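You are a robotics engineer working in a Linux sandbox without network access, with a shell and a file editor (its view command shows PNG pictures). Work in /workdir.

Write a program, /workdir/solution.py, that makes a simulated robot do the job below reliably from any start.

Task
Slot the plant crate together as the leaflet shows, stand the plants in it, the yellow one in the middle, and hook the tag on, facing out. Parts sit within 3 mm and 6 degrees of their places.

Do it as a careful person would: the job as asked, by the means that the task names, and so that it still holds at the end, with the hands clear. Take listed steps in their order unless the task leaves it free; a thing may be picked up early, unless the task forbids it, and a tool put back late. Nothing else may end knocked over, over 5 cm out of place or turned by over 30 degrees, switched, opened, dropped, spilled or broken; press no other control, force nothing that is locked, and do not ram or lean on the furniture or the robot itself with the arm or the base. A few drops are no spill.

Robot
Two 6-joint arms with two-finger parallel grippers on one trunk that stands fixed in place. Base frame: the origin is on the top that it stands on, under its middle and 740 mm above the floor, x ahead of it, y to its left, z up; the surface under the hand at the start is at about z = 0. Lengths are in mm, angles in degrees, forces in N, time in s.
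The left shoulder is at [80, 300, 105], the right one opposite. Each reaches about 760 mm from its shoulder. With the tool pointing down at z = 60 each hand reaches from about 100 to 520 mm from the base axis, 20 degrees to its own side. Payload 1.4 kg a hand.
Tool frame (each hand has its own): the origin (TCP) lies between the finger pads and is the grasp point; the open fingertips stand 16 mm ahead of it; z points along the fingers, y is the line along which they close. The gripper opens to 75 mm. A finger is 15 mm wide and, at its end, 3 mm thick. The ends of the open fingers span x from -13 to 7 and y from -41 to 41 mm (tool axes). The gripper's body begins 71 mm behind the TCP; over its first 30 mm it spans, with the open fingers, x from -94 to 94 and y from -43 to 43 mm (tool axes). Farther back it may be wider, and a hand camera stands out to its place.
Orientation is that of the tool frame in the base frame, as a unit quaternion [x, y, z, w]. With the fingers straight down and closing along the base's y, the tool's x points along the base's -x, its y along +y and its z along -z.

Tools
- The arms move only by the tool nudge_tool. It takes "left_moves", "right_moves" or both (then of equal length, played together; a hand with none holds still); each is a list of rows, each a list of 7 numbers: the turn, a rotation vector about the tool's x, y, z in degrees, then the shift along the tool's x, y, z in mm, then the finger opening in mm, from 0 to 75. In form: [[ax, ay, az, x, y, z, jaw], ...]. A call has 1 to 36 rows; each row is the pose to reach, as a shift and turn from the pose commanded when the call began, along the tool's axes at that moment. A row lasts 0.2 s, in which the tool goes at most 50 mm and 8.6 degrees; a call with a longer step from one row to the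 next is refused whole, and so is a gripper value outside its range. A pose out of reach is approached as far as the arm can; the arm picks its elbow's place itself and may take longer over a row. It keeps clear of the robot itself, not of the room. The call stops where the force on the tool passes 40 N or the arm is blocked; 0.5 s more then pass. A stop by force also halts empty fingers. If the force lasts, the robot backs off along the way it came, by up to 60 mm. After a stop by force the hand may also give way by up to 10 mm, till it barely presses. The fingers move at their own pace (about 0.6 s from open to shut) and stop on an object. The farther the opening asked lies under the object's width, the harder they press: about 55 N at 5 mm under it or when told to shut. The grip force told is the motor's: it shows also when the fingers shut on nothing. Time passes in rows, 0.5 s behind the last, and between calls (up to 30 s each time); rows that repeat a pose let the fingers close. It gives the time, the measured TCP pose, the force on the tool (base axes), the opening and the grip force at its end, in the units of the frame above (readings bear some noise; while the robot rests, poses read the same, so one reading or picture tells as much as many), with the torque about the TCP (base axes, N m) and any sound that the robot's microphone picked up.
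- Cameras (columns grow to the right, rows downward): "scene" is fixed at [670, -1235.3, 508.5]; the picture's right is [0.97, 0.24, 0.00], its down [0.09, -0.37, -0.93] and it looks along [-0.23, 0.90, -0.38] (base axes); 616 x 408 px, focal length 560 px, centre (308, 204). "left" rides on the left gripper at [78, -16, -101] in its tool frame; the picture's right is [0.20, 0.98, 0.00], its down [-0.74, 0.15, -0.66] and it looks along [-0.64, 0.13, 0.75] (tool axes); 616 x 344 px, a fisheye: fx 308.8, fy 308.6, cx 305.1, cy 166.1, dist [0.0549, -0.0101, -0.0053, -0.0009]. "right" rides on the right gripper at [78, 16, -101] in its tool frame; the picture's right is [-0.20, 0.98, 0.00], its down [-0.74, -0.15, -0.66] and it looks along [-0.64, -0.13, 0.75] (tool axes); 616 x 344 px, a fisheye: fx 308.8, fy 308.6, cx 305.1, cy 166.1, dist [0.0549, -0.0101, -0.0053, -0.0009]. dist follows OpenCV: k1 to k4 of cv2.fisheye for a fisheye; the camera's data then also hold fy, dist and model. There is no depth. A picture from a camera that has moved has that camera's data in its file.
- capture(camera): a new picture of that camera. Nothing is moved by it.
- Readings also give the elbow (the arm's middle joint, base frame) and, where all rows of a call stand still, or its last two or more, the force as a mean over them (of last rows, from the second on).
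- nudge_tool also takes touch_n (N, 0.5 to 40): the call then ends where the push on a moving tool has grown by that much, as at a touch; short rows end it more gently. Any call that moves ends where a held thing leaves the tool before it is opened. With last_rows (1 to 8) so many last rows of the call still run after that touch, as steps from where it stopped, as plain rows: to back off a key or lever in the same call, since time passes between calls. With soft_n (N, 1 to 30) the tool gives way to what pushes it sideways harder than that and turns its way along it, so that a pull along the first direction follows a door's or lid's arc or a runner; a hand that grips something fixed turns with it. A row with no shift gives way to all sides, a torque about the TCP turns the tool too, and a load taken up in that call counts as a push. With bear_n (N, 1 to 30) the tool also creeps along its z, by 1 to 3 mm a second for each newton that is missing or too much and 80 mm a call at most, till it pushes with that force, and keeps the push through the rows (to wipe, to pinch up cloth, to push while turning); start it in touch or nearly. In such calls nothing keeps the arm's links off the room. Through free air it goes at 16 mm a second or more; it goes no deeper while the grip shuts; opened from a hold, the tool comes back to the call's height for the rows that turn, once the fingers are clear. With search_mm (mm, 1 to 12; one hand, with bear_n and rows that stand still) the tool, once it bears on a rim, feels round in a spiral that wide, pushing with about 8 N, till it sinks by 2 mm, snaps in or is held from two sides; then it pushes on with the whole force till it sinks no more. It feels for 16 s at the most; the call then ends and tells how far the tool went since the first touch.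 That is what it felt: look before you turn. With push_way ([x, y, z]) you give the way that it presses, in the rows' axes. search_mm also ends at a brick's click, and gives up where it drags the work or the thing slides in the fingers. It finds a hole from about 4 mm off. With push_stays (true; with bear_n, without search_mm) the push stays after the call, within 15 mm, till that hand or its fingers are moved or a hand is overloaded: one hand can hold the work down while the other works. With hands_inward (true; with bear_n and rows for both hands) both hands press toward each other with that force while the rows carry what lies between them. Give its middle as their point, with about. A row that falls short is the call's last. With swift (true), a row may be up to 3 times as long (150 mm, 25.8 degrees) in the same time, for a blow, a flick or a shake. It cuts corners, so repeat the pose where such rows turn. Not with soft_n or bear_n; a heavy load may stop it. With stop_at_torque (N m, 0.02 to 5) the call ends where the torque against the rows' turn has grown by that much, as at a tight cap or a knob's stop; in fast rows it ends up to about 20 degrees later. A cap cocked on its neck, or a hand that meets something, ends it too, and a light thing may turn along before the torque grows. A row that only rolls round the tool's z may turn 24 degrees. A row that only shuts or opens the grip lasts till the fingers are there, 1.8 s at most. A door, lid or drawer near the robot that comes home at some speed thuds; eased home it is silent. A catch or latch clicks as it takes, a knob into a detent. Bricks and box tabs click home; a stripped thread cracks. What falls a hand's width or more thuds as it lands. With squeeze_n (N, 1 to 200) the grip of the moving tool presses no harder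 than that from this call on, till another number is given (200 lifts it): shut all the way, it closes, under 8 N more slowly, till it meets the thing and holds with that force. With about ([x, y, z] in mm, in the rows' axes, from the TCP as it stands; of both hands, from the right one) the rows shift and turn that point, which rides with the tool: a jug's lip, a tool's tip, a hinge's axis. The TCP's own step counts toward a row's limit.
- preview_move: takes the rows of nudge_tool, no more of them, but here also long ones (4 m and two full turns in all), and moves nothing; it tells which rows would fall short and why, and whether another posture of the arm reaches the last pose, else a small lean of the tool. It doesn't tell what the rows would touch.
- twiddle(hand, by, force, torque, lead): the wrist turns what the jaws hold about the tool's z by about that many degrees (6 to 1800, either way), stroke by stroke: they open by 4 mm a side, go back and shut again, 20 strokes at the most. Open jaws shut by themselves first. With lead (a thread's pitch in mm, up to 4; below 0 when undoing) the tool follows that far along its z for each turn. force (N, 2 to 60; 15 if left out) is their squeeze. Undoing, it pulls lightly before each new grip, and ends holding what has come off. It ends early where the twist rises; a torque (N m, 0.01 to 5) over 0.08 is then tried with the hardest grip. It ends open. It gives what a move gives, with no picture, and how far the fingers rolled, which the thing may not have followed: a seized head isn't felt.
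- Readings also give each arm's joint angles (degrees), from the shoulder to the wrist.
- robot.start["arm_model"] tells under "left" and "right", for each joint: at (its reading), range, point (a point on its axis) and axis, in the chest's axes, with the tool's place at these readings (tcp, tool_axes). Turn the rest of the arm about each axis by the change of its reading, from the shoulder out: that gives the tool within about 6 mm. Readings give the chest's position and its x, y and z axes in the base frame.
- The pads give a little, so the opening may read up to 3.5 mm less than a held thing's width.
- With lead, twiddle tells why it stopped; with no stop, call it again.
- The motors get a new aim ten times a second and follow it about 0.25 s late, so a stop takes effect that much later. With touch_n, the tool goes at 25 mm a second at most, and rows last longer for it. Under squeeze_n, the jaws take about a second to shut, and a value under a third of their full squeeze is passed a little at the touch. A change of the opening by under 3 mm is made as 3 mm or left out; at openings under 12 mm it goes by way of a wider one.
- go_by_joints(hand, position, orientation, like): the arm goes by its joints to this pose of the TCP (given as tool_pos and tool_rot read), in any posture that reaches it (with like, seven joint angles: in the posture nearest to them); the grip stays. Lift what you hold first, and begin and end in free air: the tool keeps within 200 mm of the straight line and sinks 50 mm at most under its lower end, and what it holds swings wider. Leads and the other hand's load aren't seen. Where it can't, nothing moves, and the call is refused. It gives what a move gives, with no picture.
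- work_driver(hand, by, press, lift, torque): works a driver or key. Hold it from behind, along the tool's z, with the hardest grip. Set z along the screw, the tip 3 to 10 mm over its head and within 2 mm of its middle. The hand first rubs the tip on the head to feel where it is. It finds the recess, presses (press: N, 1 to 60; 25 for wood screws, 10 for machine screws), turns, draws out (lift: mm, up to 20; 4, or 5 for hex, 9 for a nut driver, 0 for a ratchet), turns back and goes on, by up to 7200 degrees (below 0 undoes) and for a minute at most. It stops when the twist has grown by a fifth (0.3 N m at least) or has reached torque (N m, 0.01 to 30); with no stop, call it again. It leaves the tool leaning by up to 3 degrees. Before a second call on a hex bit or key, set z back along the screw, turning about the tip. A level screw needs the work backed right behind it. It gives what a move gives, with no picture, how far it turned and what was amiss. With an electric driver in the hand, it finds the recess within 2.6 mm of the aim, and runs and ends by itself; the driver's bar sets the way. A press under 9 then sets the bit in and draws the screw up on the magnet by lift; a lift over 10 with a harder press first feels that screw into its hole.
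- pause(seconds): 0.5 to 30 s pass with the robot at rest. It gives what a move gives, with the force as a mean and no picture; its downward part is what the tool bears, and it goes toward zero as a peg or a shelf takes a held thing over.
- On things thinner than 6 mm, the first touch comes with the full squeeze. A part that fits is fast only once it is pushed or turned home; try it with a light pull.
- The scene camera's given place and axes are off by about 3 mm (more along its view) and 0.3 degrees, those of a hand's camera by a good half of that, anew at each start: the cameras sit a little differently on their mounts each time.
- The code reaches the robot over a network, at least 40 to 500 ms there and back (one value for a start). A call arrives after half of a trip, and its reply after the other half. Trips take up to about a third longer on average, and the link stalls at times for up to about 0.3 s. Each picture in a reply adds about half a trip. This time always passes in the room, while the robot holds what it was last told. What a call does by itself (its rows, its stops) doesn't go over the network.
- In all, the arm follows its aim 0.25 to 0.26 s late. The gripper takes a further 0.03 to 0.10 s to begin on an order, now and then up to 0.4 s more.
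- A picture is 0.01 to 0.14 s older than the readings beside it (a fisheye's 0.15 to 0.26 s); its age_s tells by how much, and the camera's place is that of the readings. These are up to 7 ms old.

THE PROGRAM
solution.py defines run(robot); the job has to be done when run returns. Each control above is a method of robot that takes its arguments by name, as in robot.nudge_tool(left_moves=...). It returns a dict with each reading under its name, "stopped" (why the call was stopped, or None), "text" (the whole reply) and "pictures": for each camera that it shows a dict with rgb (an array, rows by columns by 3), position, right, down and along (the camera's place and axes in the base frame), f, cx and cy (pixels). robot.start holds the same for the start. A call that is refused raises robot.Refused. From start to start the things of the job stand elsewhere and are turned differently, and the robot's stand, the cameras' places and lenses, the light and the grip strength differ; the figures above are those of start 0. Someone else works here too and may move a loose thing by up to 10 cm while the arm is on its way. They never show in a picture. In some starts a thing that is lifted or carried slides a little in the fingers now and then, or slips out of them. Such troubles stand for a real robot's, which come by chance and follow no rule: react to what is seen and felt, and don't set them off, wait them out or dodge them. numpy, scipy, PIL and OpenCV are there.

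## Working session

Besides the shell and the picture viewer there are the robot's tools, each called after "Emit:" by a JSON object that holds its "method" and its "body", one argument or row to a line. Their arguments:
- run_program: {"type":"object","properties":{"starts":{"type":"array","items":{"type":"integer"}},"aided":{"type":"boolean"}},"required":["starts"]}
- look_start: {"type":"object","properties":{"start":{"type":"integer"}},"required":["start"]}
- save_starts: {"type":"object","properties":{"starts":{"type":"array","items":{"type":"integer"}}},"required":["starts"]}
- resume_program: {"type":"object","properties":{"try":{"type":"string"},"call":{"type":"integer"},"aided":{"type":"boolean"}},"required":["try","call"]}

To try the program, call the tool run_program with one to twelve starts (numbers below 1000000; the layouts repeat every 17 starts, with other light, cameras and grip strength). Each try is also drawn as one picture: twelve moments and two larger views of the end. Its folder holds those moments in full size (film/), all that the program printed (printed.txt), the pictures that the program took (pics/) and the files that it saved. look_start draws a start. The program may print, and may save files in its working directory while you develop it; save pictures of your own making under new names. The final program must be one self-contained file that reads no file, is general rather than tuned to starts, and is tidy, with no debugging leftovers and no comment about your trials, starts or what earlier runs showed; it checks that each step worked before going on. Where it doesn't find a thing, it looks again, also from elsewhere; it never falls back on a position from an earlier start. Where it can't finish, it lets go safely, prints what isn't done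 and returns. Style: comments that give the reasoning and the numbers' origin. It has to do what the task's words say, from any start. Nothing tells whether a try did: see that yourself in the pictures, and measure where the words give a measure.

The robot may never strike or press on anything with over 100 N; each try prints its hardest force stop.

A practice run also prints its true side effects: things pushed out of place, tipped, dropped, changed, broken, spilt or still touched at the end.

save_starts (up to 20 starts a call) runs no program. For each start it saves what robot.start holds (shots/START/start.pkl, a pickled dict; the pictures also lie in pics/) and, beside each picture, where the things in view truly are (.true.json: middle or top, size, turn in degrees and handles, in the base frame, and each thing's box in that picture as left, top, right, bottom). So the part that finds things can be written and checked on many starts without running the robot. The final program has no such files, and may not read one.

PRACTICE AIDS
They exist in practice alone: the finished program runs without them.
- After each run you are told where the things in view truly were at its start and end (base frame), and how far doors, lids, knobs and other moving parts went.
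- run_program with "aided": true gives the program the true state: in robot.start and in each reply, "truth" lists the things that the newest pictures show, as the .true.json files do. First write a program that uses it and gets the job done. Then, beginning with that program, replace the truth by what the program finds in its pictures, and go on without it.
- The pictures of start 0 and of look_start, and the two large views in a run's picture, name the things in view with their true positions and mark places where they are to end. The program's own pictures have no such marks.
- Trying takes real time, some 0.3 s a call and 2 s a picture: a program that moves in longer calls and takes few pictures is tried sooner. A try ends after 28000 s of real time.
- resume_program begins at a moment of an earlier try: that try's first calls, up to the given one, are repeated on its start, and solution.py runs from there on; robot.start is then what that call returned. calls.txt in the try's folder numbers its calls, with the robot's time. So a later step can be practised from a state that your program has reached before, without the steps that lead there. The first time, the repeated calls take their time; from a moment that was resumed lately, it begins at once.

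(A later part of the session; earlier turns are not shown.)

```bash
cd /workdir; cat src/b_vision.py
```

```text
# ---------------------------------------------------------------- pictures

# The hand camera on the tool, from the robot's description; the filter finds the rest.
CAMERA = pose(Rotation.from_matrix([[-.203, -.7405, -.643], [.979, -.1535, -.133],
                                    [0, -.655, .754]]).as_matrix(), (77.6, 16, -101.1))
# Corners of a finger in the tool frame; y counts outward from its pad.
FINGER = np.array([(4, 0, 16.5), (-4, 0, 16.5), (4, 2, 16.5), (3, 9, -7.5), (-17, 0, -3),
                   (3, 25, -46), (-45, 1, -35), (4, 25, -68), (4, 0, -68), (-60, 1, -55)], float)
SIGHT = unit(np.array([-.45, -.05, .89]))  # from the camera past the fingertips, in tool axes
DIRECTIONS = 8  # edge directions told apart in a search


class View:
    """One picture of the hand camera, with the gripper masked out."""

    def __init__(self, picture, opening):
        axes = np.array([picture['right'], picture['down'], picture['along']], float).T
        self.read_pose = pose(Rotation.from_matrix(axes).as_matrix(), picture['position'])
        self.focal = np.array([picture['f'], picture['fy']])
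        self.centre = np.array([picture['cx'], picture['cy']])
        self.lens = np.r_[np.asarray(picture['dist'])[::-1], 1]
        self.rgb = np.ascontiguousarray(picture['rgb'])
        self.image = cv2.GaussianBlur(self.rgb.astype(np.float32), (0, 0), .6)
        self.size = np.array(self.rgb.shape[1::-1])
        self.maps = {}
        free = np.ones(self.rgb.shape[:2], np.uint8)
        fingers = [(FINGER + (0, opening / 2, 0)) * (1, side, 1) for side in (-1, 1)]
        solids = [f[part] for f in fingers for part in (np.r_[0:5], np.r_[0, 3:10])]
        solids.append([(x, y, z) for x in (8, -60) for y in (-55, 55) for z in (-64, -90)])
        for corners in solids:
            outline = self.project(apply(inv(CAMERA), corners)).astype(np.int32)
            cv2.fillConvexPoly(free, cv2.convexHull(outline), 0)
        self.free = cv2.erode(free, np.ones((11, 11), np.uint8))

    def without(self, bodies):
        """The same picture with these bodies (shape, pose in the camera frame) masked out too."""
        view = copy.copy(self)
        view.free, view.maps = self.free.copy(), {}
        for shape, T in bodies:
            outline = self.project(apply(T, shape.skin()[:, :3])).astype(np.int32)
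            cv2.fillConvexPoly(view.free, cv2.convexHull(outline), 0)
        return view

    def bend(self, angle):
        return angle * np.polyval(self.lens, angle * angle)

    def project(self, points):
        r = np.hypot(points[..., 0], points[..., 1]) + 1e-9
        angle = np.minimum(np.arctan2(r, points[..., 2]), 1.5)
        return self.centre + self.focal * points[..., :2] * (self.bend(angle) / r)[..., None]

    def rays(self, pixels):
        d = (pixels - self.centre) / self.focal
        table = np.linspace(0, 1.4, 300)
        angle = np.interp(norm(d, axis=-1, keepdims=True), self.bend(table), table)
        return np.concatenate([unit(d) * np.sin(angle), np.cos(angle)], -1)

    def cells(self, pixels, before_fingers=False):
        """Row, column and whether the room shows there."""
        inside = ((pixels > 3) & (pixels < self.size - 4)).all(-1)
        column, row = np.moveaxis(np.clip(np.rint(pixels).astype(int), 0, self.size - 1), -1, 0)
        return row, column, inside & ((self.free[row, column] > 0) | before_fingers)

    def edge_maps(self, blur):
        """How much each pixel looks like an edge in each direction, 0 to 1, spread by blur pixels."""
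        if blur not in self.maps:
            image = np.sqrt(self.image + 8) * 2  # evens out the grain between dark and bright
            gx, gy = cv2.Sobel(image, cv2.CV_32F, 1, 0), cv2.Sobel(image, cv2.CV_32F, 0, 1)
            angles = np.arange(DIRECTIONS) * np.pi / DIRECTIONS
            across = np.array([contrast(gy * np.cos(a) - gx * np.sin(a)) for a in angles], np.float32)
            maps = np.clip((across - 2 * np.roll(across, DIRECTIONS // 2, 0)) / 6, 0, 1) * self.free
            square = np.ones((2 * blur + 1,) * 2, np.uint8)
            self.maps[blur] = np.array([cv2.GaussianBlur(cv2.dilate(m, square), (0, 0), .6 * blur)
                                        for m in maps])
        return self.maps[blur]

    def direction(self, points, tangents):
        d = self.project(points + tangents) - self.project(points)
        return np.rint(np.arctan2(d[..., 1], d[..., 0]) / np.pi * DIRECTIONS).astype(int) % DIRECTIONS


def contrast(step):
    """Size of a step in red, green and blue; a change of hue counts double."""
    return np.sqrt(step.mean(-1) ** 2 + 4 * step.var(-1))


def facing(shape, T):
    """The shape and its pose T in the camera frame; a pot's outline is the one seen from there."""
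    if not shape.is_round:
        return shape, T
    x, y, z = inv(T)[:3, 3]
    return (pot_shape(max(10, round(np.hypot(x, y), -1)), round(z, -1)),
            T @ flat(yaw=np.degrees(np.arctan2(-y, -x))))


def hidden(points, bodies):
    """Whether the sight line to each point (camera frame) passes through a box of the bodies."""
    result = np.zeros(len(points), bool)
    for shape, T in bodies:
        back = inv(T)
        ray = points @ back[:3, :3].T
        ray[np.abs(ray) < 1e-9] = 1e-9
        boxes = np.array(shape.boxes, float) + [[.05], [-.05]] - back[:3, 3]
        a, b = boxes[:, 0] / ray[:, None], boxes[:, 1] / ray[:, None]
        enter, leave = np.minimum(a, b).max(2), np.maximum(a, b).min(2)
        result |= ((enter < leave) & (enter < 1) & (leave > 0)).any(1)
    return result


class Samples:
    """The edge samples of the bodies (shape, pose in the camera frame) that the picture can show."""

    def __init__(self, view, bodies, others):
        count = len(bodies)
        bodies = [facing(shape, T) for shape, T in bodies + others]
        points = np.vstack([apply(T, s.points) for s, T in bodies])
        tangents = np.vstack([s.tangents @ T[:3, :3].T for s, T in bodies])
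        bevels = np.vstack([s.bevels @ T[:3, :3].T for s, T in bodies])
        owner = np.concatenate([np.full(len(s.line), i) for i, (s, _) in enumerate(bodies)])
        line = np.concatenate([s.line for s, _ in bodies]) + 1000 * owner
        weight = np.concatenate([s.weight for s, _ in bodies])
        pixels = view.project(points)
        along = view.project(points + .5 * tangents) - pixels
        end_on = norm(along, axis=1) * norm(points, axis=1) < .1 * view.focal[0]
        before_fingers = apply(CAMERA, points)[:, 0] > 6.5
        k = np.flatnonzero(view.cells(pixels, before_fingers)[2] & (points[:, 2] > 5) & ~end_on & (weight > 0))
        k = k[~hidden(points[k], bodies)]
        # A rounded edge shows inside the sharp one as an outline, and hardly at all as a crease.
        across = unit(np.cross(points, tangents))
        out, radius = (across * bevels).sum(1), norm(bevels, axis=1) / np.sqrt(2)
        points = points - (np.sign(out) * np.maximum(np.abs(out) - radius, 0))[:, None] * across
        pixels, weight = view.project(points), np.where(np.abs(out) < radius, .15, weight)
        # Two edges that run side by side under 2.5 pixels apart blur into one: leave both out.
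        a, b = k[cKDTree(pixels[k]).query_pairs(6, output_type='ndarray')].T
        along, apart = unit(along), pixels[a] - pixels[b]
        gap = np.abs(apart[:, 0] * along[a, 1] - apart[:, 1] * along[a, 0])
        clash = (line[a] != line[b]) & (np.abs((along[a] * along[b]).sum(1)) > .9) & (gap > .4) & (gap < 2.5)
        k = np.setdiff1d(k[owner[k] < count], np.r_[a[clash], b[clash]])
        self.points, self.tangents, self.pixels, self.along = points[k], tangents[k], pixels[k], along[k]
        self.owner, self.line, self.weight = owner[k], line[k], weight[k]


def find_edges(view, samples, reach):
    """For each sample: its normal, how far along it the picture has an edge, and how strong."""
    pixels, along, line = samples.pixels, samples.along, samples.line
    normal = along[:, ::-1] * (-1, 1)
    s = np.arange(-reach - 1, reach + 1.01, .5)
    grid = (pixels[:, None, None] + s[:, None, None] * normal[:, None, None]
            + np.array([-1, 0, 1])[:, None] * along[:, None, None])
    grid = grid.reshape(len(pixels), -1, 2).astype(np.float32)
    profile = cv2.remap(view.image, grid, None, cv2.INTER_CUBIC, borderMode=cv2.BORDER_REPLICATE)
    profile = profile.reshape(len(pixels), len(s), 3, 3).mean(2)
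    step, s = profile[:, 2:] - profile[:, :-2], s[1:-1]
    total, count = step.copy(), np.ones((len(pixels), 1, 1))
    for j in 1, 2:  # neighbours on the same edge vote together, against the wood's grain
        same = ((line[j:] == line[:-j]) & (norm(pixels[j:] - pixels[:-j], axis=1) < 9))[:, None, None]
        total[j:] += step[:-j] * same
        total[:-j] += step[j:] * same
        count[j:] += same
        count[:-j] += same
    size = contrast(total / count) * 8 / np.sqrt(np.abs(profile.mean((1, 2))) + 8)[:, None]
    peak = (size[:, 1:-1] >= size[:, :-2]) & (size[:, 1:-1] > size[:, 2:])
    score = np.where(peak, np.sqrt(size[:, 1:-1]) * np.exp(-.5 * (s[1:-1] / (.6 * reach)) ** 2), 0)
    i, j = np.arange(len(pixels)), score.argmax(1) + 1
    before, top, after = size[i, j - 1], size[i, j], size[i, j + 1]
    offset = s[j] + .25 * (before - after) / np.minimum(before - 2 * top + after, -1e-6)
    return normal, np.clip(offset, -reach - 1, reach + 1), np.where(score.max(1) > 0, top, 0)


@dataclass
class Match:
    T: np.ndarray            # pose in the camera frame
    covariance: np.ndarray   # of a twist in its own axes
    places: np.ndarray       # of the pieces on it
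    samples: Samples
    found: np.ndarray        # which samples lie on an edge of the picture
    surprise: float = 0.     # squared distance from the expected pose, in units of its spread

    @property
    def seen(self):
        return self.samples.weight.sum()

    @property
    def share(self):
        return (self.samples.weight * self.found).sum() / (self.seen + 5)

    @property
    def evidence(self):
        """Edges found less edges missed: unlike the share, it tells a grooved face from a plain one."""
        return self.seen * (self.share - .6)


def posed(pieces, T):
    return [(p.shape, T @ p.at) for p in pieces]


def fit(view, pieces, expected, spread, others, T):
    """Pull the outline, starting at T, onto the picture's edges, against a prior pose of that covariance.

    The first piece is rigid; each of the others may stray on it by the slack of its seat.
    """
    likely = np.array([p.likely() for p in pieces])
    places, loose = likely.copy(), np.arange(1, len(pieces))
    prior = block_diag(inv(spread), *(np.diag(np.power(p.kind.slack, -2.)) for p in pieces[1:]))
    for reach in 7, 4, 3, 2, 2:
        samples = Samples(view, [(p.shape, T @ at) for p, at in zip(pieces, places)], others)
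        if len(samples.line) < 12:
            return Match(T, spread, places, samples, np.zeros(len(samples.line), bool))
        normal, offset, strength = find_edges(view, samples, reach)
        target = samples.pixels + normal * offset[:, None]
        trust = samples.weight * np.clip((strength - 1) / 5, 0, 1)
        local = apply(inv(T @ places)[samples.owner], samples.points[:, None])
        for _ in range(3):
            frames = (T @ places)[samples.owner]
            points = apply(frames, local)[:, 0]
            pixels = view.project(points)
            miss = ((target - pixels) * normal).sum(1)
            slope = 10 * ((view.project(points + .1 * np.eye(3)[:, None]) - pixels) * normal).sum(2).T
            whole, own = slope @ T[:3, :3], (slope[:, None] @ frames[:, :3, :3])[:, 0]
            own = np.c_[own, np.radians(np.cross(local[:, 0], own))]
            J = np.hstack([whole, np.radians(np.cross(apply(inv(T), points), whole))]
                          + [own * (samples.owner == i)[:, None] for i in loose])
            weighted = J.T * trust / (1 + (4 * miss / reach) ** 2) ** 2
            covariance = inv(weighted @ J + prior)
            strain = untwist(np.vstack([[inv(expected) @ T], (inv(likely) @ places)[1:]])).ravel()
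            step = twist((covariance @ (weighted @ miss - prior @ strain)).reshape(-1, 6))
            T, places[1:] = T @ step[0], places[1:] @ step[1:]
    allowed = .6 + .35 * view.focal[0] / norm(points, axis=1)  # pixels, and the outline's 0.35 mm
    return Match(T, covariance[:6, :6], places, samples, (np.abs(miss) < allowed) & (strength > 2.5))


def likely_poses(view, samples, expected, spread, rng, count=3):
    """The best few of many poses drawn from the prior, scored on the blurred edge maps."""
    k = rng.choice(len(samples.line), 150, p=samples.weight / samples.weight.sum())
    direction = view.direction(samples.points[k], samples.tangents[k])
    poses = expected @ twist(1.6 * rng.normal(size=(4000, 6)) @ np.linalg.cholesky(spread).T)
    pixels = view.project(apply(poses @ inv(expected), samples.points[k]))
    row, column, shows = view.cells(pixels)
    score = np.where(shows, view.edge_maps(2)[direction, row, column], .25).mean(1)
    best = []
    for _ in range(count):
        i = score.argmax()
        best.append(poses[i])
        score[np.abs(pixels[:, :15] - pixels[i, :15]).mean((1, 2)) < 2.5] = -1
    return best


def track(view, pieces, expected, spread, others, rng):
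    """Fit from the expected pose and, unless that is plainly right, from other likely ones."""
    def surprise(match):
        jump = untwist(inv(expected) @ match.T)
        return jump @ inv(spread) @ jump

    matches = [fit(view, pieces, expected, spread, others, expected)]
    if matches[0].share < .8:
        samples = Samples(view, posed(pieces, expected), others)
        if len(samples.line) >= 12:
            matches += [fit(view, pieces, expected, spread, others, start)
                        for start in likely_poses(view, samples, expected, spread, rng)]
    match = max(matches, key=lambda m: m.share - .005 * surprise(m) + .02 * (m is matches[0]))
    match.surprise = surprise(match)
    return match
```

```bash
cd /workdir; cat src/c_arm.py
```

```text
# ---------------------------------------------------------------- the arm

JOINTS = [0, 1, 3, 4, 5, 6]  # the third of the seven readings belongs to no joint


class Arm:
    """Kinematics of the right arm; every method also takes stacks of joint angles or poses."""

    def __init__(self, start):
        model = start['arm_model']['right']
        chest = pose(np.array(start['chest axes'], float).T, start['chest position'])
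        self.at, self.range = np.array(model['at'])[JOINTS], np.array(model['range'])[JOINTS]
        self.points = apply(chest, np.array(model['point'])[JOINTS])
        self.axes = unit(np.array(model['axis'])[JOINTS] @ chest[:3, :3].T)
        self.cross = np.array([np.cross(np.eye(3), axis) for axis in self.axes])
        self.tool = chest @ pose(Rotation.from_matrix(np.array(model['tool_axes']).T).as_matrix(), model['tcp'])
        self.base = self.points[0] * (1, 1, 0)

    def links(self, q):
        a = np.radians(q - self.at)[..., None, None]
        R = np.eye(3) + np.sin(a) * self.cross + (1 - np.cos(a)) * (self.cross @ self.cross)
        M = pose(R, self.points - (R @ self.points[..., None])[..., 0])
        for i in range(1, 6):
            M[..., i, :, :] = M[..., i - 1, :, :] @ M[..., i, :, :]
        return M

    def forward(self, q):
        return self.links(q)[..., 5, :, :] @ self.tool

    def inverse(self, T, q=None):
        """Joint angles, elbow up, by damped least squares; NaN where the arm is too short."""
        if q is None:
            wrist = (T @ (-45, 0, -165, 1))[..., :3] - self.base  # where the last two axes meet
            bearing = np.degrees(np.arctan2(wrist[..., 1], wrist[..., 0]))
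            roll = (bearing - np.degrees(np.arctan2(-T[..., 0, 1], T[..., 1, 1])) + 180) % 360 - 180
            q = np.stack(np.broadcast_arrays(bearing, 10, 95, 55, 90, roll), -1)
        q = np.broadcast_to(q, T.shape[:-2] + (6,))
        for _ in range(30):
            M = self.links(q)
            tool = M[..., 5, :, :] @ self.tool
            error = np.concatenate([(T - tool)[..., :3, 3], 200 * np.radians(turn_of(T @ inv(tool)))], -1)
            if np.abs(error).max() < .01:
                break
            axes = (M[..., :3, :3] @ self.axes[..., None])[..., 0]
            points = (M[..., :3, :3] @ self.points[..., None])[..., 0] + M[..., :3, 3]
            J = np.concatenate([np.cross(axes, tool[..., None, :3, 3] - points), 200 * axes], -1)
            step = np.degrees(np.linalg.solve(J @ np.swapaxes(J, -1, -2) + 10 * np.eye(6), J @ error[..., None]))[..., 0]
            q = q + step / np.maximum(1, np.abs(step).max(-1, keepdims=True) / 25)
        return np.where(np.abs(error).max(-1, keepdims=True) < .1, q, np.nan)

    def room(self, q):
        """Degrees left to the nearest joint limit; the elbow counts as ending 15 short of straight."""
        low = self.range[:, 0] + (0, 0, 13, 0, 0, 0)
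        return np.nan_to_num(np.minimum(q - low, self.range[:, 1] - q).min(-1), nan=-90)

    def bearing(self, point):
        x, y = (point - self.base)[:2]
        return np.degrees(np.arctan2(y, x))

    def around(self, bearing, radius, z):
        return self.base + turn([0, 0, bearing]) @ (radius, 0, z)


class Belief:
    """Kalman filter over everything that the readings get wrong or do not tell."""
    OFFSET = slice(0, 6)   # true minus read joint angles; drifts slowly with the posture
    SLOP = slice(6, 12)    # backlash and reading noise; new after every move
    MOUNT = slice(12, 18)  # the camera on its bracket
    GRIP = slice(18, 24)   # the held part in the fingers, in tool axes
    THINGS = 24            # then x, y and yaw of each thing

    def __init__(self, arm, q, things):
        self.arm, self.q, self.grasp = arm, q, np.eye(4)
        self.x = np.zeros(self.THINGS + 3 * things)
        self.P = np.eye(len(self.x))
        # The first joint's offset only turns the whole map, so it can stay near zero.
        self.reset(self.OFFSET, 0, (.2, 1.5, 1.5, 2.5, 3, 3))
        self.reset(self.MOUNT, 0, (1.3, 1.3, 1.8, .15, .15, .15))
        self.moved(q)

    def reset(self, slot, value, spread):
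        self.x[slot], self.P[slot, :], self.P[:, slot] = value, 0, 0
        self.loosen(slot, spread)

    def loosen(self, slot, spread):
        self.P[slot, slot] += np.diag(np.square(spread))

    def moved(self, q):
        way = np.abs(q - self.q)
        self.loosen(self.OFFSET, np.sqrt(np.r_[.0005 * way[0], np.full(5, .0025 * way[1:].sum())]))
        self.reset(self.SLOP, 0, (.15, .1, .1, .15, .15, .15))
        self.q = q

    @property
    def offset(self):
        return self.x[self.OFFSET]

    def tool(self, x=None):
        x = self.x if x is None else x
        return self.arm.forward(self.q + x[..., self.OFFSET] + x[..., self.SLOP])

    def camera(self, x=None):
        x = self.x if x is None else x
        return self.tool(x) @ CAMERA @ twist(x[..., self.MOUNT])

    def in_hand(self, x=None):
        x = self.x if x is None else x
        return twist(x[..., self.GRIP]) @ self.grasp

    def place(self, thing, x=None):
        s = (self.x if x is None else x)[..., thing.slot]
        return pose(turn(s[..., 2:] * UP), s * (1, 1, 0) + thing.z * UP)

    def expect(self, where):
        """Pose in the camera frame of what lies at where(x), its slope in x, and its covariance."""
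        states = self.x + .01 * np.vstack([np.zeros(len(self.x)), np.eye(len(self.x))])
        T = inv(self.camera(states)) @ where(states)
        slope = untwist(inv(T[0]) @ T[1:]).T / .01
        return T[0], slope, slope @ self.P @ slope.T + np.diag(np.square([.05] * 3 + [.03] * 3))

    def update(self, expected, slope, spread, match):
        gain = self.P @ slope.T @ inv(spread)
        self.x = self.x + gain @ untwist(inv(expected) @ match.T)
        self.P = self.P - gain @ (spread - match.covariance) @ gain.T
        self.P = (self.P + self.P.T) / 2


class Hand:
    """Moves the right hand.  Poses given to it are true ones; the command is kept in read terms."""
    # Enough to take up the friction and backlash of the joints that a descent leaves still.
    # Sideways, the swings of the first and the fifth joint nearly cancel at the fingers.
    DITHER = np.array([-.9, 0, 0, 0, -1.5, -1.5])

    def __init__(self, robot, things):
        self.robot, self.arm = robot, Arm(robot.start)
        self.belief = Belief(self.arm, self.arm.at, things)
        self.note(robot.start)
        self.command, self.jaw = self.belief.q, self.width
        self.lag = np.zeros(6)  # command minus joint angles at the end of an eased approach
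        self.shunned = []  # poses that have led to trouble

    def note(self, reply):
        read = pose(Rotation.from_quat(reply['right_tool_rot']).as_matrix(), reply['right_tool_pos'])
        self.belief.moved(self.refined(read, np.array(reply['right_joint angles'])[JOINTS]))
        self.width = reply['right_width']

    def refined(self, read, q):
        """Poses are read more finely than joint angles."""
        better = self.arm.inverse(read, q)
        return q if np.isnan(better).any() else better

    def look(self):
        """A picture is older than its readings, so it only counts once the soft arm has stopped swinging."""
        for _ in range(4):
            view = View(self.robot.capture(camera='right')['pictures']['right'], self.width)
            before, self.belief.q = self.belief.q, self.refined(view.read_pose @ inv(CAMERA), self.belief.q)
            if norm((self.arm.forward(self.belief.q) - self.arm.forward(before))[:3, 3]) < 1.3:
                break
            self.note(self.robot.pause(seconds=1))
        return view

    def joints(self, T):
        """Readings at which the tool truly is at T."""
        q = self.arm.inverse(T) - self.belief.offset
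        if np.isnan(q).any():
            self.balk(T.reshape(-1, 4, 4)[-1], 'a pose is out of reach')
        return q

    def balk(self, T, why):
        self.shunned.append(T)
        raise Retry(why)

    def play(self, path, jaw=None, **options):
        """One row for each set of joint angles, and one more so that the arm is at rest for a picture."""
        goal = self.arm.forward(path[-1] + self.belief.offset)
        if (self.arm.room(np.array(path)) < -2).any():
            self.balk(goal, 'a pose is out of reach')
        self.jaw = self.jaw if jaw is None else jaw
        path = list(path) + [path[-1]]
        for first in range(0, len(path), 36):
            part = np.array(path[first:first + 36])
            steps = untwist(inv(self.arm.forward(self.command)) @ self.arm.forward(part))
            rows = np.c_[steps[:, 3:], steps[:, :3], np.full(len(part), self.jaw)]
            try:
                reply = self.robot.nudge_tool(right_moves=rows.tolist(), **options)
            except self.robot.Refused as why:
                self.balk(goal, 'a move was refused: %s' % why)
            self.note(reply)
            if reply['stopped'] or 'out of reach' in reply['text']:
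                self.command = self.belief.q  # the command stays about where the tool got to
                if 'left the tool' in reply['text']:
                    raise Retry('a part has slipped')
                self.balk(goal, reply['stopped'] or 'a row fell short')
            self.command = part[-1]

    def rows(self, knots, pace=35.):
        """Joint angles along straight runs from the command through the knots, pace mm a row at most."""
        path, last = [], self.command
        for knot in knots:
            fine = self.arm.forward(np.linspace(last, knot, 21))
            steps = untwist(inv(fine[:-1]) @ fine[1:])
            count = 20 * max(norm(steps[:, :3], axis=1).max() / pace, norm(steps[:, 3:], axis=1).max() / 7.5)
            path += list(np.linspace(last, knot, int(count) + 2)[1:])
            last = knot
        return path

    def slide(self, shift, pace=8., **options):
        """Straight on by a true shift, whatever the command is ahead of the tool."""
        T = self.arm.forward(self.command + self.belief.offset)
        count = int(norm(shift) / pace) + 1
        self.play(self.joints(shifted(T, np.linspace(0, shift, count + 1)[1:])), **options)

    def line(self, T, away):
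        """Joint angles from T + away to T; slow at the end, or the stretched arm swings by a centimetre."""
        far = norm(away)
        distances = np.r_[np.arange(far, 14, -7), np.arange(min(14, far), 0, -2), 0]
        return self.joints(shifted(T, distances[:, None] * unit(away)))

    def straight(self, T, rest=0):
        """To T, which is turned much as the tool is, and stay there for so many rows."""
        line = self.line(T, (self.arm.forward(self.command + self.belief.offset) - T)[:3, 3])
        self.play(self.rows(line) + rest * [line[-1]])

    def ease(self, T, away, lead=()):
        """Come in straight from T + away, each joint from the same side every time.

        The joints stick and slip by over a millimetre in small moves, but such an approach
        ends at the same lag behind the command to about 0.3 mm, and the lag can be learnt.
        """
        line = self.line(T, away) + self.lag
        swing = [line[0] + share * self.DITHER for share in (0, 1, 1, .66, .33)]
        self.play(self.rows([*lead, line[0]], 20) + swing + list(line))

    def learn(self, reached, gain=1.):
        """Take the lag from the true pose in which the last eased approach ended."""
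        self.lag = np.clip(self.lag + gain * (self.command - self.joints(reached) - self.lag), -2, 2)

    def set_jaw(self, opening, **options):
        self.play([self.command] * 2, opening, **options)

    def relax(self):
        """Take the spring out of the soft joints, so that nothing jumps when the fingers open."""
        self.play(self.rows([self.belief.q], 8))


# ---------------------------------------------------------------- keeping clear

# Points on a finger (x, y outward from the pad, z, radius), then the body, camera and wrist.
FINGER_SKIN = np.array([(x, y, z, 1) for z, plan in {
    15: ((5, 1), (-6, 1)), 0: ((5, 1), (4, 6), (-15, 1)), -15: ((5, 1), (4, 12), (-27, 1)),
    -30: ((5, 1), (4, 18), (-20, 10), (-41, 1)), -46: ((4, 1), (4, 25), (-30, 14), (-64, 2)),
    -60: ((4, 25), (-45, 18), (-90, 4))}.items() for x, y in plan]
    + [(0, 3, 0, 3), (-2, 6, -15, 6), (-4, 9, -30, 9), (-8, 12, -46, 12)])  # balls inside, so no slat fits between
BODY_SKIN = np.array([(x, y, -86, 15) for x in (-10, -45, -80) for y in (-28, 28)]
                     + [(88, 18, -113, 24), (45, 10, -122, 12), (-45, 0, -125, 38), (-45, 0, -165, 42)], float)
# Solids (x, y, z, half sizes, radius): the arm's own column and shoulder, with the margin that the robot
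# keeps from them, then the trunk's foot, neck and leaning pole.
TRUNK = [(60, -300, 75, 0, 0, 75, 64), (60, -300, 175, 0, 0, 25, 45), (5, 0, 22, 0, 0, 23, 50),
         (5, 0, 75, 0, 0, 30, 30)] + [(-20 * i, 0, 100 + 55 * i, 0, 0, 28, 28) for i in range(1, 6)]
CRUISE = 92.  # the lowest point of hand and load travels this high: over the posts, which are 78
OWN_ROOM = 400.  # the hand starts within this radius of its base, so nothing tall stands there


def skin(opening, load=None):
    finger = FINGER_SKIN + (0, opening / 2, 0, 0)
    return np.vstack([finger, finger * (1, -1, 1, 1), BODY_SKIN] + ([] if load is None else [load]))


def lowest(T, points):
    return (apply(T, points[:, :3])[..., 2] - points[:, 3]).min(-1)


class Space:
    """The solids on the table, inside a fence round the work: the leaflet stands just outside it."""

    def __init__(self, hand, bodies, without=()):
        self.arm = arm = hand.arm
        self.offset, self.shunned = hand.belief.offset, hand.shunned
        self.solids = [(np.eye(4), np.array(s, float)) for s in TRUNK]
        corners = [arm.around(a, OWN_ROOM, 0) for a in range(0, 360, 10)]
        for piece, T in bodies:
            corners += list(apply(T, piece.shape.skin()[:, :3]))
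            if piece not in without:
                self.solids += [(inv(T), np.array(s)) for s in piece.shape.solids]
        self.fence = ConvexHull(np.array(corners)[:, :2]).equations

    def beyond(self, points):
        """How far the points lie outside the fence."""
        return (points[..., :2] @ self.fence[:, :2].T + self.fence[:, 2]).max(-1)

    def gaps(self, T, points, ground=0.):
        """Distance of the hand at the poses T from each solid, from the fence and from the ground."""
        P, radius = apply(T, points[:, :3]).astype(np.float32), points[:, 3].astype(np.float32)
        gaps = []
        for back, s in self.solids:
            d = np.abs(apply(back.astype(np.float32), P) - s[:3].astype(np.float32)) - s[3:6].astype(np.float32)
            side = np.hypot(*np.maximum(d[..., :2], 0).T).T + np.minimum(d[..., :2].max(-1), 0) - s[6]
            gap = np.hypot(np.maximum(side, 0), np.maximum(d[..., 2], 0)) + np.minimum(np.maximum(side, d[..., 2]), 0)
            gaps.append((gap - radius).min(-1))
        # The leaflet leans back, so the fence may do so too.
        gaps.append((25 - self.beyond(P) + .25 * P[..., 2] - radius).min(-1))
        gaps.append((P[..., 2] - radius).min(-1) - ground)
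        return np.stack(gaps, -1)

    def cost(self, T, points):
        """How cramped the poses T are, for the hand and for the joints; infinite where they fail."""
        room = self.arm.room(self.arm.inverse(T) - self.offset)
        cost = np.full(room.shape, np.inf)
        able = room > 2
        if able.any():
            gaps = self.gaps(T[able], points)
            least = gaps.min(-1)  # the solids are a little too large, so a slight overlap may yet pass
            cost[able] = (np.maximum(15 - room[able], 0) ** 2 / 10 + (np.maximum(12 - gaps, 0) ** 2).sum(-1) / 10
                          + np.where(least < -2, np.inf, 15 * np.maximum(2 - least, 0)))
            for bad in self.shunned:
                cost[able] += 25 * np.exp(-((untwist(inv(bad) @ T[able]) / np.repeat((50, 10), 3)) ** 2).sum(-1))
        return cost

    def above(self, T, points):
        """The nearest pose at cruising height; the wrist only gets there leaning outward or drawn in."""
        if lowest(T, points) >= CRUISE and self.arm.room(self.arm.inverse(T) - self.offset) > 2.5:
            return T
        out = turn([0, 0, self.arm.bearing(T[:3, 3])])
        ways = np.array(list(itertools.product(range(0, 35, 5), (0, 20, 45, 80, 130, 200), (0, 22))))
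        poses = pose(turn(-ways[:, :1] * out[:, 1]) @ T[:3, :3], T[:3, 3] - ways[:, 1:2] * out[:, 0])
        poses[:, 2, 3] += np.maximum(CRUISE - lowest(poses, points), 0) + ways[:, 2]
        cost = self.cost(poses, points) + ways @ (.3, .08, .08)
        if np.isinf(cost.min()):
            raise Retry('no way up to cruising height')
        return poses[cost.argmin()]

    def route(self, start, end, points, rng, ground=0.):
        """Knots of a way in joint space: straight if that is clear, else the best of random detours."""
        ends = self.arm.forward(np.array([start, end]) + self.offset)
        tight = self.gaps(ends, points, ground)
        share = np.linspace(0, 1, 9)[1:, None]

        def cost(vias):
            knots = np.concatenate([np.tile(start, (len(vias), 1, 1)), vias, np.tile(end, (len(vias), 1, 1))], 1)
            q = (knots[:, :-1, None] * (1 - share) + knots[:, 1:, None] * share).reshape(len(vias), -1, 6)
            T = self.arm.forward(q + self.offset)
            # 18 mm of air are wanted, less only near an end that is tighter itself.
            distance = norm(T[..., None, :3, 3] - ends[:, :3, 3], axis=-1)[..., None]
            wanted = np.minimum(18, (tight - 2 + .1 * distance).min(-2))
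            short = np.maximum(wanted - self.gaps(T, points, ground), 0).max(-1)
            strain = (short ** 2).mean(1) + 10 * (np.maximum(1.5 - self.arm.room(q), 0) ** 2).mean(1)
            swing = norm(np.diff(knots, axis=1), axis=2).sum(1)
            length = distance[:, 0, 0, 0] + norm(np.diff(T[..., :3, 3], axis=1), axis=2).sum(1)
            return strain, strain + .01 * swing + .02 * length

        best = np.linspace(start, end, 4)[1:3]
        strain, least = cost(best[None])
        if strain[0] < .3:
            return [end]
        size = min(norm(end - start) / 40 + .3, 1.5) * np.array([5, 10, 10, 10, 8, 10])
        for scale in 1, 1, .7, .5, .3, .2:
            common = rng.normal(size=(24, 1, 6))
            vias = best + scale * size * (.8 * common + .6 * rng.normal(size=(24, 2, 6)))
            total = cost(vias)[1]
            if total.min() < least:
                best, least = vias[total.argmin()], total.min()
        return [*best, end]
```

```bash
cd /workdir; cat src/d_search.py
```

```text
# ---------------------------------------------------------------- finding things

def level_camera(belief, shots):
    """Joint offsets from a sweep: both sight lines to a feature share a plane with the camera's way."""
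    sift, matcher = cv2.SIFT_create(700), cv2.BFMatcher()
    features = [sift.detectAndCompute(cv2.cvtColor(v.rgb, cv2.COLOR_RGB2GRAY), v.free) for v, _ in shots]
    pairs = []
    for i, ((keys_a, a), (keys_b, b)) in enumerate(zip(features, features[1:])):
        if len(keys_a) > 10 and len(keys_b) > 10:
            good = [m for m, n in matcher.knnMatch(a, b, k=2) if m.distance < .7 * n.distance]
            if len(good) > 10:
                pairs.append((i, shots[i][0].rays(np.array([keys_a[m.queryIdx].pt for m in good])),
                              shots[i + 1][0].rays(np.array([keys_b[m.trainIdx].pt for m in good]))))
    q = np.array([q for _, q in shots])
    mean, spread = belief.offset.copy(), np.sqrt(np.diag(belief.P)[belief.OFFSET])

    def misses(offset):
        C = belief.arm.forward(q + offset) @ CAMERA
        result = [(offset - mean) / spread]
        for i, a, b in pairs:
            way, a, b = C[i + 1, :3, 3] - C[i, :3, 3], a @ C[i, :3, :3].T, b @ C[i + 1, :3, :3].T
            angle = np.degrees((unit(np.cross(way, a)) * b).sum(1))
            # False matches are capped, and a pair counts as 3 readings good to 0.1 degrees,
            # because all its features share the noise of the joint readings.
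            result.append(.4 * np.arctan(angle / .4) / .1 * np.sqrt(3 / len(a)))
        return np.concatenate(result)

    result = least_squares(misses, mean)
    belief.reset(belief.OFFSET, result.x, np.full(6, .15))
    belief.P[belief.OFFSET, belief.OFFSET] += inv(result.jac.T @ result.jac)


class Plan:
    """Pictures laid over each other on a grid, as seen from above at a chosen height."""
    STEP = 4.

    def __init__(self, shots, centre, reach):
        self.shots = shots
        ticks = np.arange(-reach, reach + 1, self.STEP)
        self.grid = np.stack(np.meshgrid(centre[0] + ticks, centre[1] + ticks, [0.], indexing='ij'), -1)[:, :, 0]

    def layer(self, z, read, unseen):
        """Mean over the pictures of read(view, camera rotation, points, row, column)."""
        total, count = .2 * unseen, .2
        for view, camera in self.shots:
            points = apply(inv(camera), self.grid + z * UP).astype(np.float32)
            row, column, shows = view.cells(view.project(points))
            weight = shows * np.minimum(1, (300 / norm(points, axis=-1)) ** 2)  # near pictures are sharper
            total, count = total + weight * read(view, camera[:3, :3], points, row, column), count + weight
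        return (total / count).astype(np.float32)

    def edges(self, z):
        angles = np.arange(DIRECTIONS) * np.pi / DIRECTIONS
        tangents = np.c_[np.cos(angles), np.sin(angles), 0 * angles]
        edges = self.layer(z, lambda view, R, points, row, column: view.edge_maps(1)[
            view.direction(points, (tangents @ R)[:, None, None].astype(np.float32)), row, column], .1)
        return edges - cv2.GaussianBlur(edges.mean(0), (0, 0), 4)  # else clutter fits any outline

    def colour(self, z, mask):
        return self.layer(z, lambda view, R, points, row, column: cv2.GaussianBlur(
            mask(*np.moveaxis(view.image, -1, 0)).astype(np.float32), (0, 0), 2)[row, column], .3)

    def peaks(self, score, count):
        """Grid cells of the highest scores, 20 mm apart at least."""
        score = score.copy()
        for _ in range(count):
            cell = np.unravel_index(score.argmax(), score.shape)
            yield cell
            score[norm(self.grid - self.grid[cell], axis=-1) < 20] = -np.inf

    def outlines(self, pieces):
        """Likely x, y, yaw of the pieces, by sliding their upper edges over the grid at every turn."""
        rows = []
        for piece in pieces:
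            shape = piece.shape
            points, tangents = apply(piece.at, shape.points), shape.tangents @ piece.at[:3, :3].T
            upper = (np.abs(tangents[:, 2]) < .1) & (shape.points[:, 2] > shape.points[:, 2].min() + 1)
            if not shape.is_round:
                rows.append(np.c_[points, np.arctan2(tangents[:, 1], tangents[:, 0]), shape.weight][upper])
        rows = np.vstack(rows)
        total = np.cumsum(np.sqrt(rows[:, 4]))
        x, y, z, angle, _ = rows[np.searchsorted(total, np.linspace(0, total[-1] * .999, 220))].T
        z = 2 * np.rint(z / 2)
        pad, size = int(np.hypot(x, y).max() / self.STEP) + 2, len(self.grid)
        layers = {h: np.pad(self.edges(h), ((0, 0), (pad, pad), (pad, pad)))
                  for h in np.unique(z)}
        best, best_yaw = np.zeros((size, size)), np.zeros((size, size))
        for yaw in range(-180, 180, 3):
            cells = np.rint(apply(flat(yaw=yaw), np.c_[x, y, z]) / self.STEP).astype(int) + pad
            directions = np.rint((angle + np.radians(yaw)) / np.pi * DIRECTIONS).astype(int) % DIRECTIONS
            score = np.zeros((size, size), np.float32)
            for (i, j, _), h, d in zip(cells, z, directions):
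                score += layers[h][d, i:i + size, j:j + size]
            best_yaw[score > best] = yaw
            best = np.maximum(best, score)
        return [(*self.grid[cell][:2], best_yaw[cell]) for cell in self.peaks(best, 5)]

    def plants(self, blossom):
        """Likely places of plants: blossom 80 mm over the table with terracotta under it."""
        score = self.colour(80, blossom) * (self.colour(20, terracotta) + .1) * (self.colour(45, terracotta) + .1)
        score = cv2.GaussianBlur(score, (0, 0), 2)
        return [(*self.grid[cell][:2], 0) for cell in self.peaks(score, 10) if score[cell] > .05]

    def patches(self, colour, size):
        """Likely places of a patch of that colour, length and width, about as high as a part that lies."""
        layer = self.colour(BOARD_TOP + 10, colour)
        ticks = np.arange(-32, 33) * self.STEP
        window = np.stack(np.meshgrid(ticks, ticks, [0.], indexing='ij'), -1)[:, :, 0]
        scores = []
        for yaw in range(0, 180, 6):
            out = (np.abs(apply(flat(yaw=-yaw), window)[..., :2]) - np.divide(size, 2)).max(-1)
            inside, border = out < 0, (out >= 0) & (out < 10)
            scores.append(cv2.filter2D(layer, -1, inside / inside.sum() - .5 * border / border.sum()))
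        best, turns = np.max(scores, 0), 6 * np.argmax(scores, 0)
        return [flat(*self.grid[cell][:2], turns[cell]) for cell in self.peaks(best, 4) if best[cell] > .25]


# Ratios of the channels, so that they hold in any light; pale wood has blue above half its green.
def pink(r, g, b):
    return (r > 2 * g) & (b > g) & (r > 1.3 * b) & (r > 30)


def yellow(r, g, b):
    return (b < .38 * g) & (g > .58 * r) & (r > g) & (r > 50)


def terracotta(r, g, b):
    return (g > .3 * r) & (g < .62 * r) & (b < .9 * g) & (r > 30)


def green(r, g, b):
    return (g > 1.1 * r) & (g > 1.1 * b)


def reddish(r, g, b):
    """Posts and pots: clearly redder than the table, which is most of the wood in any picture."""
    ratio = (r + 5) / (g + 5)
    return ratio > 1.11 * np.median(ratio[r > b])


def blooms(view, T, blossom):
    """Whether that colour shows over a pot at T (camera frame); None if it is out of view or behind the pot."""
    points = np.array(list(itertools.product(range(-15, 16, 5), range(-15, 16, 5), (75, 85))))
    row, column, shows = view.cells(view.project(apply(T, points)))
    if shows.mean() > .7 and inv(T)[2, 3] > 0:
        return bool(blossom(*view.image[row, column][shows].T).mean() > .08)



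# ---------------------------------------------------------------- parts that have fallen over

DETOUR = 50.  # the cost of setting a part down once more
MIDDLE = flat(z=25)  # of a post, a slat or a pot
LAID = pose(turn([90, 0, 0])) @ inv(MIDDLE)  # a slat on its face, about its middle; its upper edge is at -y
TOPPLED = pose(turn([0, 90, 0])) @ inv(MIDDLE)  # a post or a pot on its side


@dataclass
class Fallen:
    """How a part that lies is found and taken."""
    colour: callable
    patch: tuple     # its length and width from above
    attitudes: list  # that it may have on a patch that runs along x
    direct: Grip     # with which it can go straight to its seat
    rescue: Grip     # for where there is no room for that


def by_sides(kind, heights, headings, shorts):
    """The usual grip, but the fingers stop short of the part's axis, or they would meet the table."""
    options = []
    for z, heading, short in itertools.product(heights, headings, shorts):
        for tilt in (*range(-120, -39, 10), *range(50, 141, 10)):
            T = backed(aim((0, 0, z), heading, tilt), short)
            sunk = kind.foot + 8 - lowest(T, skin(kind.grip.width))  # into the table, were the part stood up
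            options.append((T, short + (DETOUR + sunk / 5) * (sunk > 0)))
    return replace(kind.grip, choices=options)


def fallen_slat(kind, length, faces):
    """It may lean on something.  Lying flat, it is taken by its edges, the fingertips brushing the ground."""
    attitudes = [yaw @ pose(turn([roll, 0, 0])) @ inv(MIDDLE) for yaw in yaws(180) for roll in (0, 30, 55, 75, 90)]
    turns = [MIDDLE @ pose(turn([0, flip, 0])) @ inv(MIDDLE) @ yaw for flip in (0, 180) for yaw in yaws(180)]
    options = [(inv(LAID) @ backed(aim((x, 0, abs(tilt) / 11 - 7), 0, tilt), 16), abs(x) / 8 + abs(tilt) / 2)
               for x in np.linspace(-1, 1, 5) * (length / 2 - 9) for tilt in range(-24, 49, 12)]
    # The wrist gets no nearer than 20 degrees to level fingers; the lower one then lifts the edge by 17 mm.
    return Fallen(green, (length, SLAT_HEIGHT), attitudes, replace(kind.grip, opening=56, lean=20, choices=faces),
                  Grip(SLAT_HEIGHT, 61, 61, 200, 25, turns, options, brush=9.5))


FALLEN = {POST: Fallen(reddish, (66, 24), [yaw @ TOPPLED @ roll for yaw in yaws(180) for roll in yaws(90)],
                       POST.grip, by_sides(POST, (44, 30, 14), (0, 90, 180, 270), (8, 11))),
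          POT: Fallen(reddish, (50, 46), [yaw @ TOPPLED for yaw in yaws(30)],
                      POT.grip, by_sides(POT, (45,), (0,), (3, 8))),
          LONG: fallen_slat(LONG, 210, LONG.grip.choices),
          END: fallen_slat(END, 76, choices(0, 50, (0,), range(0, 30, 5), 15))}  # shallow, to miss a post under it
```

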